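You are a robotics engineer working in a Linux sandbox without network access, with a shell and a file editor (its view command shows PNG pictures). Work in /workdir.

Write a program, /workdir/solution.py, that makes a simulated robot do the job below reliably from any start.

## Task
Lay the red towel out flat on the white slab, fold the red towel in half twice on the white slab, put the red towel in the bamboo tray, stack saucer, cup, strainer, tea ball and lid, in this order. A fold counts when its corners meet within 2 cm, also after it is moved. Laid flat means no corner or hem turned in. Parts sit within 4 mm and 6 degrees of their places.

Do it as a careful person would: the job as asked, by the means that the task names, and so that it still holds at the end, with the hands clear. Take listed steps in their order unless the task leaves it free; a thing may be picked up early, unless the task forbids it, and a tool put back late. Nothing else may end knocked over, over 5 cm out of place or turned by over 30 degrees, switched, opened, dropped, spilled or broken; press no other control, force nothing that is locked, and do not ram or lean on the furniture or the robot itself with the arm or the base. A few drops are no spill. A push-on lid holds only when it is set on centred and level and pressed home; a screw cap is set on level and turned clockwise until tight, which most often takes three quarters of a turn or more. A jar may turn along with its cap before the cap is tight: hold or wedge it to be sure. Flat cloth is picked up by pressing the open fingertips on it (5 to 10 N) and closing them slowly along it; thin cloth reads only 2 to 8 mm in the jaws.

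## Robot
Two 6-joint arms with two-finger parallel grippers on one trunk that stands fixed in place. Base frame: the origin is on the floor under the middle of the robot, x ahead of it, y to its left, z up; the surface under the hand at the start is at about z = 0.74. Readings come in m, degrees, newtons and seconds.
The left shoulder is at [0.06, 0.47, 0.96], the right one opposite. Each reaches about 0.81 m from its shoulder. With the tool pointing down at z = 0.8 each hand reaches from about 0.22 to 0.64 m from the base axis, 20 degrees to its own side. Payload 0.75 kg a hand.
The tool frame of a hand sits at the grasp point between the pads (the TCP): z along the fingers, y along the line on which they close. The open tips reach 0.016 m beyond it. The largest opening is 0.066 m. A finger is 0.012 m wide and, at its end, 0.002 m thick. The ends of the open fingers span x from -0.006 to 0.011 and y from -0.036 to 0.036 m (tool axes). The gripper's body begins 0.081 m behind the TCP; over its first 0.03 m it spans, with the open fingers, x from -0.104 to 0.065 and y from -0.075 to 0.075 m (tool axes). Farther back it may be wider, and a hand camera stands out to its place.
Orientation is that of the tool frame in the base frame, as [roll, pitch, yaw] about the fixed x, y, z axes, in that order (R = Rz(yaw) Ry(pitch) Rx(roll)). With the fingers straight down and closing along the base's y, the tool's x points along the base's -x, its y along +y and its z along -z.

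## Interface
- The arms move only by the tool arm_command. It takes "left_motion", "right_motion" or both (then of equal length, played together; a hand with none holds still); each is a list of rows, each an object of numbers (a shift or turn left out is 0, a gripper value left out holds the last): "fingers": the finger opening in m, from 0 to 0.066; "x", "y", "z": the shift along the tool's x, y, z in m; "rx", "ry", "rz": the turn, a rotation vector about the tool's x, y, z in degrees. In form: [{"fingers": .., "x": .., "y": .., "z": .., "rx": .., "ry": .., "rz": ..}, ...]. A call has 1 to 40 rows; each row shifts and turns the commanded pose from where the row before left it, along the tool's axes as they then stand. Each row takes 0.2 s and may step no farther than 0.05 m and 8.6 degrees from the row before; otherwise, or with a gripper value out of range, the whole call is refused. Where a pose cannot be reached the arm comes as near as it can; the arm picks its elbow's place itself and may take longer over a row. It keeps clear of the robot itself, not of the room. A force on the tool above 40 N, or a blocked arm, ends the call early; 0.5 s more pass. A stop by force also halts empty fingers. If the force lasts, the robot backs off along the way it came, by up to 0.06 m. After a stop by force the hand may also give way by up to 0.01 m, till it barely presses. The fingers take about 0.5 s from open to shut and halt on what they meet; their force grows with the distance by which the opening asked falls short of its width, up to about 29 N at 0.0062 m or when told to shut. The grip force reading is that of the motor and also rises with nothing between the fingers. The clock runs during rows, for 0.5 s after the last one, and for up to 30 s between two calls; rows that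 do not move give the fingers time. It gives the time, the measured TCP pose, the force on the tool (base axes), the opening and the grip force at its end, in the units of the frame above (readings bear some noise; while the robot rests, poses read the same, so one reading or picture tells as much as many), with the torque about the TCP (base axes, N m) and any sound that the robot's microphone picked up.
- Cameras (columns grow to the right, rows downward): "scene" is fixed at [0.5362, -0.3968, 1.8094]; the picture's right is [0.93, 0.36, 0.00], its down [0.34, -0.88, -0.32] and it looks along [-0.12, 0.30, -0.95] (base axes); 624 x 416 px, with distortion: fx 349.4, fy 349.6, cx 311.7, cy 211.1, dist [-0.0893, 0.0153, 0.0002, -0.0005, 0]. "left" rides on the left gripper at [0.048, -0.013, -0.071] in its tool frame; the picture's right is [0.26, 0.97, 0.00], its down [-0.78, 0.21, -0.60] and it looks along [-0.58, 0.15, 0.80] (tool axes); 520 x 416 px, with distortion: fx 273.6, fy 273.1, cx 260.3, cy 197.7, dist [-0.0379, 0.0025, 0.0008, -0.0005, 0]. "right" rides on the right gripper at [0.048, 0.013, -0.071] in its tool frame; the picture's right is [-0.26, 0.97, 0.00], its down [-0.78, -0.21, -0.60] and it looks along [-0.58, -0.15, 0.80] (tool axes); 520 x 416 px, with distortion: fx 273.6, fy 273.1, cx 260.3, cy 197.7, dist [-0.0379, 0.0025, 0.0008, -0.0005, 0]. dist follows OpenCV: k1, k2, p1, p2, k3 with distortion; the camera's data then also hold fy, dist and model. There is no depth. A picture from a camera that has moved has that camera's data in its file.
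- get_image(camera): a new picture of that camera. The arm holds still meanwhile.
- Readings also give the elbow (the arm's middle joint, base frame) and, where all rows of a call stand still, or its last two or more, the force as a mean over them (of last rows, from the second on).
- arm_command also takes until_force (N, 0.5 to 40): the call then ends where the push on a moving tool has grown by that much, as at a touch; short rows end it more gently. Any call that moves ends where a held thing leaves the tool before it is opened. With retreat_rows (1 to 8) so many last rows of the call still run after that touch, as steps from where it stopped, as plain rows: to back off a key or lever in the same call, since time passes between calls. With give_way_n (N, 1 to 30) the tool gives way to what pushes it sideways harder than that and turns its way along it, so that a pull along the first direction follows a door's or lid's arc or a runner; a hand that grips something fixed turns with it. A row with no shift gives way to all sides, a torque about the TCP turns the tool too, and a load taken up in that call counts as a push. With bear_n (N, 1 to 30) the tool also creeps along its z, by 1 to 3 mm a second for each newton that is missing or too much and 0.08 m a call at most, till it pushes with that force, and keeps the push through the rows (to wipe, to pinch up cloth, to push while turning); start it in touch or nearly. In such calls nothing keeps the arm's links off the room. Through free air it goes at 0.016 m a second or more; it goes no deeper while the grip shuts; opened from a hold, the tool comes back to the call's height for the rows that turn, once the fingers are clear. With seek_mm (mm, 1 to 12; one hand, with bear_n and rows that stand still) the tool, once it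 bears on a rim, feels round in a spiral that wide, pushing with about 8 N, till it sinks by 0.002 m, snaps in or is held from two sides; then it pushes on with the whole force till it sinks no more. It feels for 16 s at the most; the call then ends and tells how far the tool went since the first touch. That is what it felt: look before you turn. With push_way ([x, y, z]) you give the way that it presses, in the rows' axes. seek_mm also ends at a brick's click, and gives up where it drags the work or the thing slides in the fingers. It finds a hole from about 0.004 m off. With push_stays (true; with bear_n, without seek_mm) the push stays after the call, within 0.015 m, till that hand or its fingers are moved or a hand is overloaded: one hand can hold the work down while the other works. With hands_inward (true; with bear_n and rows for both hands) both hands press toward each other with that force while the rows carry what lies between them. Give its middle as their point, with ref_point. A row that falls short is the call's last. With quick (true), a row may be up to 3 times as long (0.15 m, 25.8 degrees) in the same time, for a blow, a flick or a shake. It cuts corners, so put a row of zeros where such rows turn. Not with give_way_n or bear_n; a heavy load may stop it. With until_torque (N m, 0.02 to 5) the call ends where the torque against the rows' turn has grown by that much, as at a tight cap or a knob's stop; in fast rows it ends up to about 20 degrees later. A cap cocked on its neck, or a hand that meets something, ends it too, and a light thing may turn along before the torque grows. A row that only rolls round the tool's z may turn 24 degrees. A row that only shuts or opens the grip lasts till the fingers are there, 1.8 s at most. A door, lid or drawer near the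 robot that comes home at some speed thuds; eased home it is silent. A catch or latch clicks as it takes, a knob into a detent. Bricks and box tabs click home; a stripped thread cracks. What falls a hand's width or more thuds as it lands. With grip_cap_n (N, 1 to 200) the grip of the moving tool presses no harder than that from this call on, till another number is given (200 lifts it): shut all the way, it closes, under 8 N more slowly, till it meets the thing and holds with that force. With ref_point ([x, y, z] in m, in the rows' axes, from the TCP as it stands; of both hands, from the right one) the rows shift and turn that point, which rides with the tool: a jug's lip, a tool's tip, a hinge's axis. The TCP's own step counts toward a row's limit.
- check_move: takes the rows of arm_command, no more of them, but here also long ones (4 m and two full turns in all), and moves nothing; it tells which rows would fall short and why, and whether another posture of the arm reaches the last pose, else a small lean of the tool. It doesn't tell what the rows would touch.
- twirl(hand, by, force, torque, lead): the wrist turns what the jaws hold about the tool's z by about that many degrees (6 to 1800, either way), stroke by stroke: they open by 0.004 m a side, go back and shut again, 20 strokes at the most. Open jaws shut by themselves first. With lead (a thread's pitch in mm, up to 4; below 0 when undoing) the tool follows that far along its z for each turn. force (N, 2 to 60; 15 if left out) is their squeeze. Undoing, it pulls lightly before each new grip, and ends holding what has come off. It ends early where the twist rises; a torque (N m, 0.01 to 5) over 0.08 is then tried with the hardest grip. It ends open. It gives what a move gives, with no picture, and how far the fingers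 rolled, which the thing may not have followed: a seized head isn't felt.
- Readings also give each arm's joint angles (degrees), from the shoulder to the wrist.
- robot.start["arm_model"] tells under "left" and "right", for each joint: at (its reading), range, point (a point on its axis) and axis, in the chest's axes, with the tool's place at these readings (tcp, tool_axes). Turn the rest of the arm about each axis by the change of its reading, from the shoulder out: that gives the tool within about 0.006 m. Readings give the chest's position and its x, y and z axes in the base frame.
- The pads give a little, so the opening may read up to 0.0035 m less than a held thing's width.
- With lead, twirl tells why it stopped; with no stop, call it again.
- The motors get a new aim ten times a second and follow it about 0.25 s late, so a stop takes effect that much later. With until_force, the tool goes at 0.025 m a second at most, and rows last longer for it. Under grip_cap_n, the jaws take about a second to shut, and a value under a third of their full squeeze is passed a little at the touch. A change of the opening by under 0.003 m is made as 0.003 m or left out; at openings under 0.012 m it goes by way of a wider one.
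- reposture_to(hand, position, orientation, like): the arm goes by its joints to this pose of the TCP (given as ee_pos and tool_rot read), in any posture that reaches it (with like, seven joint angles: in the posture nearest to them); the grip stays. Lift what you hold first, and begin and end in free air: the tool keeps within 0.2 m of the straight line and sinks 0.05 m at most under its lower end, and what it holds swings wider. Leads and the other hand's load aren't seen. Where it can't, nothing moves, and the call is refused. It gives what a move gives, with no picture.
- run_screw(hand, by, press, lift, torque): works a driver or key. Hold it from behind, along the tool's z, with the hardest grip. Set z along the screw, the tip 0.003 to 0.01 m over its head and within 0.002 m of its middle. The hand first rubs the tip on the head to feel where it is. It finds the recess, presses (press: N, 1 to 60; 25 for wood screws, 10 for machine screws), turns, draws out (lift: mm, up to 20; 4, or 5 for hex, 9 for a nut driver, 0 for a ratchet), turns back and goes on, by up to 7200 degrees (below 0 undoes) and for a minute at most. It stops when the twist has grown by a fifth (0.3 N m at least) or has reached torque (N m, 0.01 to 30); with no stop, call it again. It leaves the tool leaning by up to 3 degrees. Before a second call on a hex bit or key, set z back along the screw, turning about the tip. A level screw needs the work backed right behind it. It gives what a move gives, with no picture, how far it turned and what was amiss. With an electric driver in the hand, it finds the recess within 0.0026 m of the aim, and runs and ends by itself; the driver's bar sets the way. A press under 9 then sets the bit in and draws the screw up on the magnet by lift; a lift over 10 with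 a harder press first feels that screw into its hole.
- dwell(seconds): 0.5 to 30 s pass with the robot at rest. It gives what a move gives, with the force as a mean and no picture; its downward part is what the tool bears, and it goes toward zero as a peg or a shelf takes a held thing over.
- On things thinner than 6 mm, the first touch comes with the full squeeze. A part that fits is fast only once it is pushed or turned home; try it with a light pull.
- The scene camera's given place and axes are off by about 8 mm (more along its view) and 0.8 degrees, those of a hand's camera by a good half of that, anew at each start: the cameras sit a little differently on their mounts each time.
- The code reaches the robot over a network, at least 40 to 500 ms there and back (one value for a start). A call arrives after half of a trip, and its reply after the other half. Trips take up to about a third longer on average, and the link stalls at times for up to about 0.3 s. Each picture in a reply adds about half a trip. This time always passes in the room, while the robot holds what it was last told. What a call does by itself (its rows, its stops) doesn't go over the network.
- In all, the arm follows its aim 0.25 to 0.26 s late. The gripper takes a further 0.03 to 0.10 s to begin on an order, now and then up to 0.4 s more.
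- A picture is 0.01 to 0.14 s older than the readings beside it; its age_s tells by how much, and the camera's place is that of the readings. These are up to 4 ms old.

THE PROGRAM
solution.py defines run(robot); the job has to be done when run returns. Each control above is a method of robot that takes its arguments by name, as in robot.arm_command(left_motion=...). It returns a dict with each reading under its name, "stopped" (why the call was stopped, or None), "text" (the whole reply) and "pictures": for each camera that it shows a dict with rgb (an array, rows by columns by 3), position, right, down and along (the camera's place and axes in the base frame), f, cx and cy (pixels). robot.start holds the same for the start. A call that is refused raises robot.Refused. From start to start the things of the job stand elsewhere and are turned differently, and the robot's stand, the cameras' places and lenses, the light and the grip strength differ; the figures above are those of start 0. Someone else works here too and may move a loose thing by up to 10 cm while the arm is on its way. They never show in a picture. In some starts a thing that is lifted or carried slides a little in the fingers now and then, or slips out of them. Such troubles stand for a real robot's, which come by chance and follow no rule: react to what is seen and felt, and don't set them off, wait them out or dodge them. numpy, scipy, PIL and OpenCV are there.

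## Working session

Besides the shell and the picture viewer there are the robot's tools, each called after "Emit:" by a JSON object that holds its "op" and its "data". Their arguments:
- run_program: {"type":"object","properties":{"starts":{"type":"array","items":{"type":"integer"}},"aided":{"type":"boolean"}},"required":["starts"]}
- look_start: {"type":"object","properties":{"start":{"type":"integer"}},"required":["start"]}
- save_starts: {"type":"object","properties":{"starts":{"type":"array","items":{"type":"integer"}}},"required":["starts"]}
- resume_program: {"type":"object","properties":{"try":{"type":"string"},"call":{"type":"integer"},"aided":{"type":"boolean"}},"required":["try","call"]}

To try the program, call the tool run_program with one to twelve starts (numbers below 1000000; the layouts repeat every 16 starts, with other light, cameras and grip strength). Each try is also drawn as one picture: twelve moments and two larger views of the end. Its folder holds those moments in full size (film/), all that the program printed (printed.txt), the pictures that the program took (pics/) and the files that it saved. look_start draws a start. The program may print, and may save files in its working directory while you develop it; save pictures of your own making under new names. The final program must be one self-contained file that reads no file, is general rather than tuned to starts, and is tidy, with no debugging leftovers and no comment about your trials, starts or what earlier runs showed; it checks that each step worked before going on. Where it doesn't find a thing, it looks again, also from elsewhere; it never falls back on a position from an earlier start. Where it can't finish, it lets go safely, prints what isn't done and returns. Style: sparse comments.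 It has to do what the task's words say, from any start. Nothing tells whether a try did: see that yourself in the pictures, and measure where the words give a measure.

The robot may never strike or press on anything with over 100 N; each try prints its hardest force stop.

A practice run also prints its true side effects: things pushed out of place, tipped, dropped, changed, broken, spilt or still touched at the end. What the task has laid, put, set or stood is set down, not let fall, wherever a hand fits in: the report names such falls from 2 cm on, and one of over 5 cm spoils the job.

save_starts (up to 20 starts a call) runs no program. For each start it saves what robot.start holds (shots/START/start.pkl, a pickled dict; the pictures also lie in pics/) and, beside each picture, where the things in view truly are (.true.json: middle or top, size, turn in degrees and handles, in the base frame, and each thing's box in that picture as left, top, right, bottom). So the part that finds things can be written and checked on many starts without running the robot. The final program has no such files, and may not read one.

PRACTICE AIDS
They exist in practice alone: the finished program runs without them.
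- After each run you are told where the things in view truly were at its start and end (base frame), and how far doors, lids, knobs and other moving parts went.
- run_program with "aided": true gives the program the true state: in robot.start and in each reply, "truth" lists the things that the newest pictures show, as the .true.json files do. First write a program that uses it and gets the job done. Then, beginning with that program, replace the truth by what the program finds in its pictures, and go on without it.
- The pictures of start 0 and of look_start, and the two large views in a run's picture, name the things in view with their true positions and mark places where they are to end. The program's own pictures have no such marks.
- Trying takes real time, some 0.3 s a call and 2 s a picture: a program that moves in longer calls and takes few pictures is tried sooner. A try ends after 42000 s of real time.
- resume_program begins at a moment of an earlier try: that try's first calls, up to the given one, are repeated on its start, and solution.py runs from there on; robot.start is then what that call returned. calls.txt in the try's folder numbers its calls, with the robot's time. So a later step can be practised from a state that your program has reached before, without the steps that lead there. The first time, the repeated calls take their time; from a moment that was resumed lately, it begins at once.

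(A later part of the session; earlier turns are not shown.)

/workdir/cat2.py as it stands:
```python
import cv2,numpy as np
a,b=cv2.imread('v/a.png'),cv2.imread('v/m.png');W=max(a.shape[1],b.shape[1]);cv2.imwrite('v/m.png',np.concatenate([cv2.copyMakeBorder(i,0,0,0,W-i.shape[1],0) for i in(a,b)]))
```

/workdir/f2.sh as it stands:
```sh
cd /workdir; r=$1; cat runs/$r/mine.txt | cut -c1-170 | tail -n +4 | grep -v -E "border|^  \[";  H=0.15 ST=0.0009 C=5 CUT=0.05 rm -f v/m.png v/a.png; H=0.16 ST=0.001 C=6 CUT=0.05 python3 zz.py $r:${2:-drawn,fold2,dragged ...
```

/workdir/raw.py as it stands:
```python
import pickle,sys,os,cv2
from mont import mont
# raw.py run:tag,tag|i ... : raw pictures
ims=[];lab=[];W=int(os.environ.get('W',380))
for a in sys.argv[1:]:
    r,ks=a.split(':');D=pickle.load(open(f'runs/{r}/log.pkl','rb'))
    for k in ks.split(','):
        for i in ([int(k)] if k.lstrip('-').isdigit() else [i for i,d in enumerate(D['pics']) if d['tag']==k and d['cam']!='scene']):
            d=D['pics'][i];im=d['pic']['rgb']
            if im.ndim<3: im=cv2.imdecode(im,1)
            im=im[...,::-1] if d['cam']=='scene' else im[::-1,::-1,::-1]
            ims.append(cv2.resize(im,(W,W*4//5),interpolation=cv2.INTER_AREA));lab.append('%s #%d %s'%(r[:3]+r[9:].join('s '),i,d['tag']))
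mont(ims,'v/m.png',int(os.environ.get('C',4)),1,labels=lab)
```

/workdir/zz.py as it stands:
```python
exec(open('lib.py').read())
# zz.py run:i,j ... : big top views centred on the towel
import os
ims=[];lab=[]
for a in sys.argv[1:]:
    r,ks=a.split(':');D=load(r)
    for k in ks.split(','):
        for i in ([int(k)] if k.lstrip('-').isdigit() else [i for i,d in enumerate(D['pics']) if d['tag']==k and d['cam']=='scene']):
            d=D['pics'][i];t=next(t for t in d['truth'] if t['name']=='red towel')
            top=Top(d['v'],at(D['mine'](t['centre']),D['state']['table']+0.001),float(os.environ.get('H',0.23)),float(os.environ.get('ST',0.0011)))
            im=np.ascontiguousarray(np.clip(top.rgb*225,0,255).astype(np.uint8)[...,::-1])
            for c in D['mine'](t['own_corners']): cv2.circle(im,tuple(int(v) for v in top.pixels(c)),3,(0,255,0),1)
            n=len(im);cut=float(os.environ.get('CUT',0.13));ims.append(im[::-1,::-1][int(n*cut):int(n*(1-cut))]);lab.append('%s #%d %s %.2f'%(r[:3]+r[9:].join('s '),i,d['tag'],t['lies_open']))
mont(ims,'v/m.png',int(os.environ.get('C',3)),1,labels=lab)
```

Emit:
{"op": "resume_program", "data": {"try": "098_start0", "call": 98, "aided": true}}

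```text
start 0: the program ran to its end; ended at 275 s after 79 calls; force stops 1, the hardest at 40 N; side effects: towel tray was pushed out of place; tea towel is still touched; picture: runs/099_start0/film.png
truly, at the start (base frame, m): red towel middle [0.526, 0.111, 0.76], its own corners [[0.582, 0.207, 0.742], [0.473, 0.121, 0.741], [0.503, -0.007, 0.741], [0.597, 0.148, 0.744]], 25% lying open; white slab top [0.448, -0.02, 0.74], turned -90.0 degrees; towel tray top [0.464, -0.36, 0.746], turned -104.0 degrees; green saucer middle [0.318, 0.258, 0.757], turned -25.0 degrees; green tea cup middle [0.421, 0.372, 0.783], turned -90.0 degrees; tea strainer middle [0.634, 0.316, 0.761], turned 72.0 degrees; pressed tea ball middle [0.535, 0.277, 0.762], turned -91.0 degrees; green cup lid middle [0.309, 0.372, 0.766], turned 86.0 degrees; tea board middle [0.423, 0.325, 0.747], turned -90.0 degrees
truly, at the end (base frame, m): red towel middle [0.391, -0.048, 0.753], its own corners [[0.467, -0.06, 0.753], [0.485, -0.103, 0.741], [0.435, -0.118, 0.777], [0.432, -0.11, 0.795]], 22% lying open; white slab top [0.448, -0.02, 0.74], turned -90.0 degrees; towel tray top [0.425, -0.448, 0.746], turned -90.0 degrees; green saucer middle [0.318, 0.258, 0.757], turned -25.0 degrees; green tea cup middle [0.421, 0.372, 0.783], turned -90.0 degrees; tea strainer middle [0.634, 0.316, 0.761], turned 72.0 degrees; pressed tea ball middle [0.535, 0.277, 0.762], turned -91.0 degrees; green cup lid middle [0.309, 0.372, 0.766], turned 86.0 degrees; tea board middle [0.423, 0.325, 0.747], turned -90.0 degrees; bamboo tray middle [0.425, -0.448, 0.751], turned -90.0 degrees
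RESULT fold1 t=243 pairs 46 45 cross 267 267 all 276 [[-44, 131, 12], [0, 125, 1], [-1, -142, 3], [-40, -136, 26]]
RESULT slip ['line 1451, in second_fold']
```

```bash
cd /workdir && W=280 bash f2.sh 099_start0 slid,land,fold1,fold2,stowed | grep -v -E "      at|    over"
```

```text
   sheet 0.999 yaw -2 [ 99. 104.  99. 110.] [8. 8. 7. 1.] [3. 6. 8. 5.]
   sheet 1.019 yaw -2 [103. 106. 100.  95.] [ 4. -0.  0.  3.] [ 4.  4. 11.  5.]
    corner left [547.  96.] yaw -93 legs 35
    corner right [277.  92.] yaw -87 legs 38
   pleat left 19.0 0.0137 [ 4.1 -1.9  2.1] [ 9.5 -7.8  3.3]
   pleat right 6 0.0138 [1.6 1.4 1.6] [-4.1 -7.1 13.9]
taken t=205 pairs 334 339 cross 264 265 all 433 [[48, 129, 1], [382, 117, 1], [381, -148, 2], [43, -134, 19]] hands [51, 113, 2] [48, -112, 2] 0.0103 0.0046
hang t=215 pairs 342 357 cross 266 260 all 438 [[-27, 129, 372], [-32, 122, 30], [-2, -136, 28], [-40, -137, 383]] hands [-25, 115, 375] [-26, -115, 373] 0.0105 0.0024
land t=218 pairs 278 297 cross 267 265 all 394 [[-100, 128, 269], [-27, 120, 1], [-18, -145, 4], [-102, -138, 289]] hands [-96, 113, 270] [-96, -116, 274] 0.0103 0.0024
land t=221 pairs 235 253 cross 267 267 all 365 [[-183, 129, 178], [-28, 120, 1], [-19, -147, 4], [-184, -137, 196]] hands [-179, 115, 178] [-181, -114, 179] 0.0103 0.0024
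over -39 285 t=224 pairs 133 152 cross 266 267 all 308 [[-122, 136, 94], [-27, 134, 1], [-1, -132, 4], [-108, -129, 112]]
over -33 267 t=226 pairs 78 108 cross 265 267 all 286 [[-53, 132, 59], [0, 133, 1], [-2, -135, 4], [-82, -130, 77]]
over -33 267 t=228 pairs 63 71 cross 266 267 all 278 [[-58, 130, 30], [-2, 133, 1], [-1, -134, 3], [-59, -136, 45]]
down t=230 pairs 52 58 cross 267 265 all 277 [[-52, 130, 8], [-1, 123, 1], [-1, -142, 4], [-53, -135, 29]] hands [-49, 116, 8] [-49, -113, 12] 0.0103 0.0024
opened t=234 pairs 45 55 cross 270 267 all 275 [[-44, 130, 12], [-1, 125, 1], [-1, -142, 4], [-52, -139, 26]] hands [-27, 114, 27] [-31, -115, 26] 0.0499 0.0503
opened t=238 pairs 46 44 cross 267 267 all 276 [[-44, 131, 12], [0, 125, 1], [-1, -142, 4], [-39, -135, 26]] hands [-19, 117, 53] [-21, -115, 55] 0.0238 0.0243
   sheet 1.028 yaw 55 [104. 116. 104. 122.] [-6.  6.  6. 17.] [ 8.  5.  7. 10.]
RESULT fold1 t=243 pairs 46 45 cross 267 267 all 276 [[-44, 131, 12], [0, 125, 1], [-1, -142, 3], [-40, -136, 26]]
    corner left [249. -42.] yaw 55 legs 61
    corner right [ 409. -152.] yaw 57 legs 56
!! call not played 253.5 stopped in row 8 (right hand): the force on the tool passed its limit at 40 N (the readings are from after the stop); the commanded pose is now t
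   pleat left 6 0.0133 [3.1 0.1 1.6] [-0.2 -3.2  6. ]
   pleat right -22 0.0133 [-0.5 -3.5  2.6] [-10.7 -10.8  18.1]
taken t=259 pairs 48 20 cross 229 223 all 231 [[270, -49, 11], [267, -96, 1], [44, -97, 12], [46, -89, 30]] hands [52, 71, 2] [49, -76, 2] 0.0046 0.0043
over 21 180 t=267 pairs 49 19 cross 184 177 all 185 [[7, -52, 11], [11, -100, 1], [-139, -119, 93], [-138, -110, 110]]
over 25 180 t=270 pairs 48 20 cross 144 139 all 149 [[-3, -53, 11], [-4, -100, 1], [-112, -87, 86], [-110, -79, 104]]
over 25 178 t=272 pairs 48 20 cross 98 88 all 102 [[-4, -52, 12], [-5, -99, 1], [-70, -93, 60], [-69, -83, 78]]
over 25 177 t=274 pairs 48 20 cross 74 63 all 76 [[-3, -53, 13], [-5, -99, 1], [-57, -92, 37], [-56, -83, 55]]
RESULT slip ['line 1451, in second_fold']
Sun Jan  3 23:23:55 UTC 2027
```

View /workdir/v/m.png

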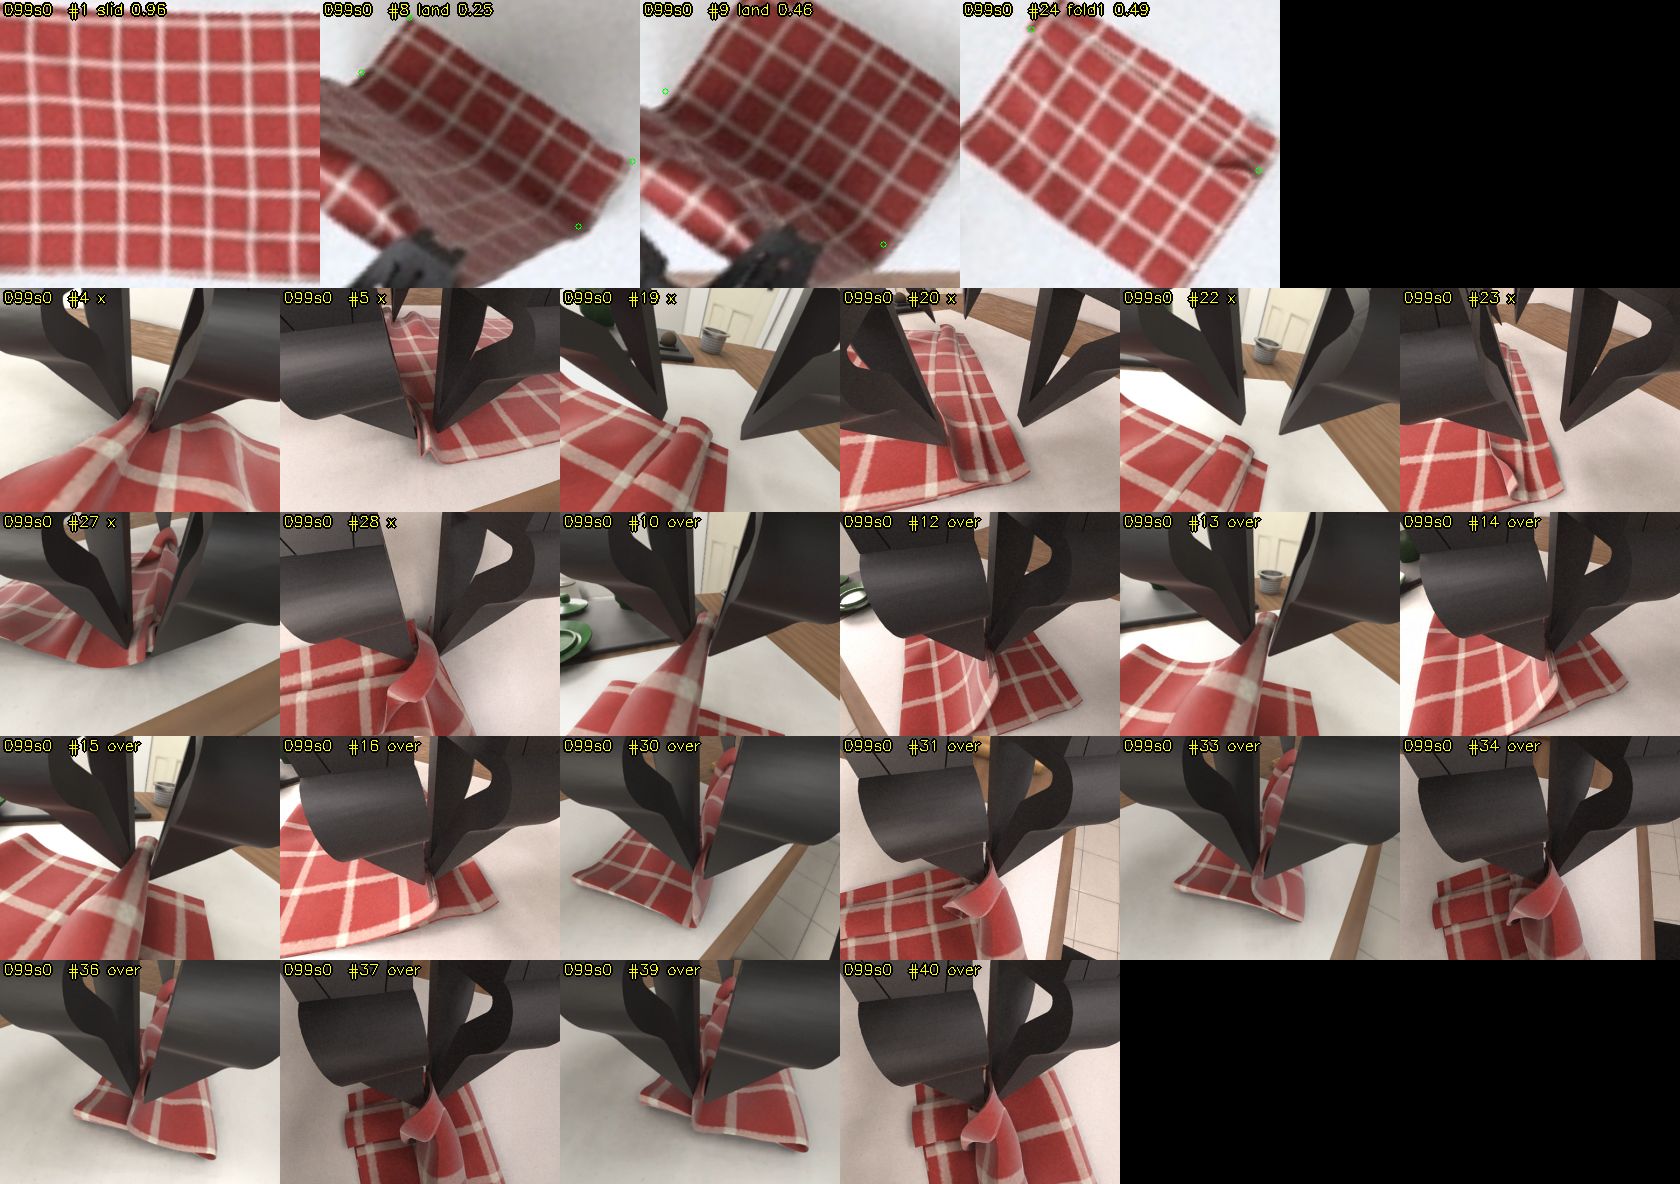

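```bash
cd /workdir && wc -l src/*.py | tail -70
```

```text
   291 src/base.py
   120 src/calib.py
   118 src/cam.py
   167 src/cloth.py
   137 src/dev.py
    28 src/e1.py
    28 src/e10.py
    29 src/e11.py
    33 src/e12.py
    15 src/e13.py
    29 src/e14.py
    27 src/e15.py
    30 src/e16.py
    32 src/e17.py
    23 src/e18.py
    20 src/e19.py
    53 src/e2.py
    17 src/e20.py
    15 src/e21.py
    38 src/e22.py
    29 src/e23.py
    23 src/e24.py
    11 src/e25.py
    31 src/e26.py
    21 src/e27.py
    13 src/e28.py
    16 src/e29.py
    17 src/e3.py
    23 src/e30.py
    23 src/e31.py
    16 src/e32.py
    36 src/e33.py
    14 src/e34.py
     4 src/e35.py
    26 src/e36.py
    18 src/e4.py
     7 src/e40.py
    10 src/e41.py
    24 src/e42.py
    17 src/e43.py
    37 src/e44.py
    15 src/e45.py
     7 src/e46.py
    26 src/e47.py
    38 src/e48.py
     7 src/e49.py
    44 src/e5.py
    21 src/e50.py
    53 src/e6.py
    22 src/e7.py
    35 src/e8.py
     8 src/e9.py
   247 src/flat.py
   206 src/fold.py
   173 src/fold_old.py
   181 src/parts.py
   304 src/tea.py
   311 src/tea_roll.py
   149 src/towel.py
    68 src/tray.py
    73 src/x.py
  3654 total
```

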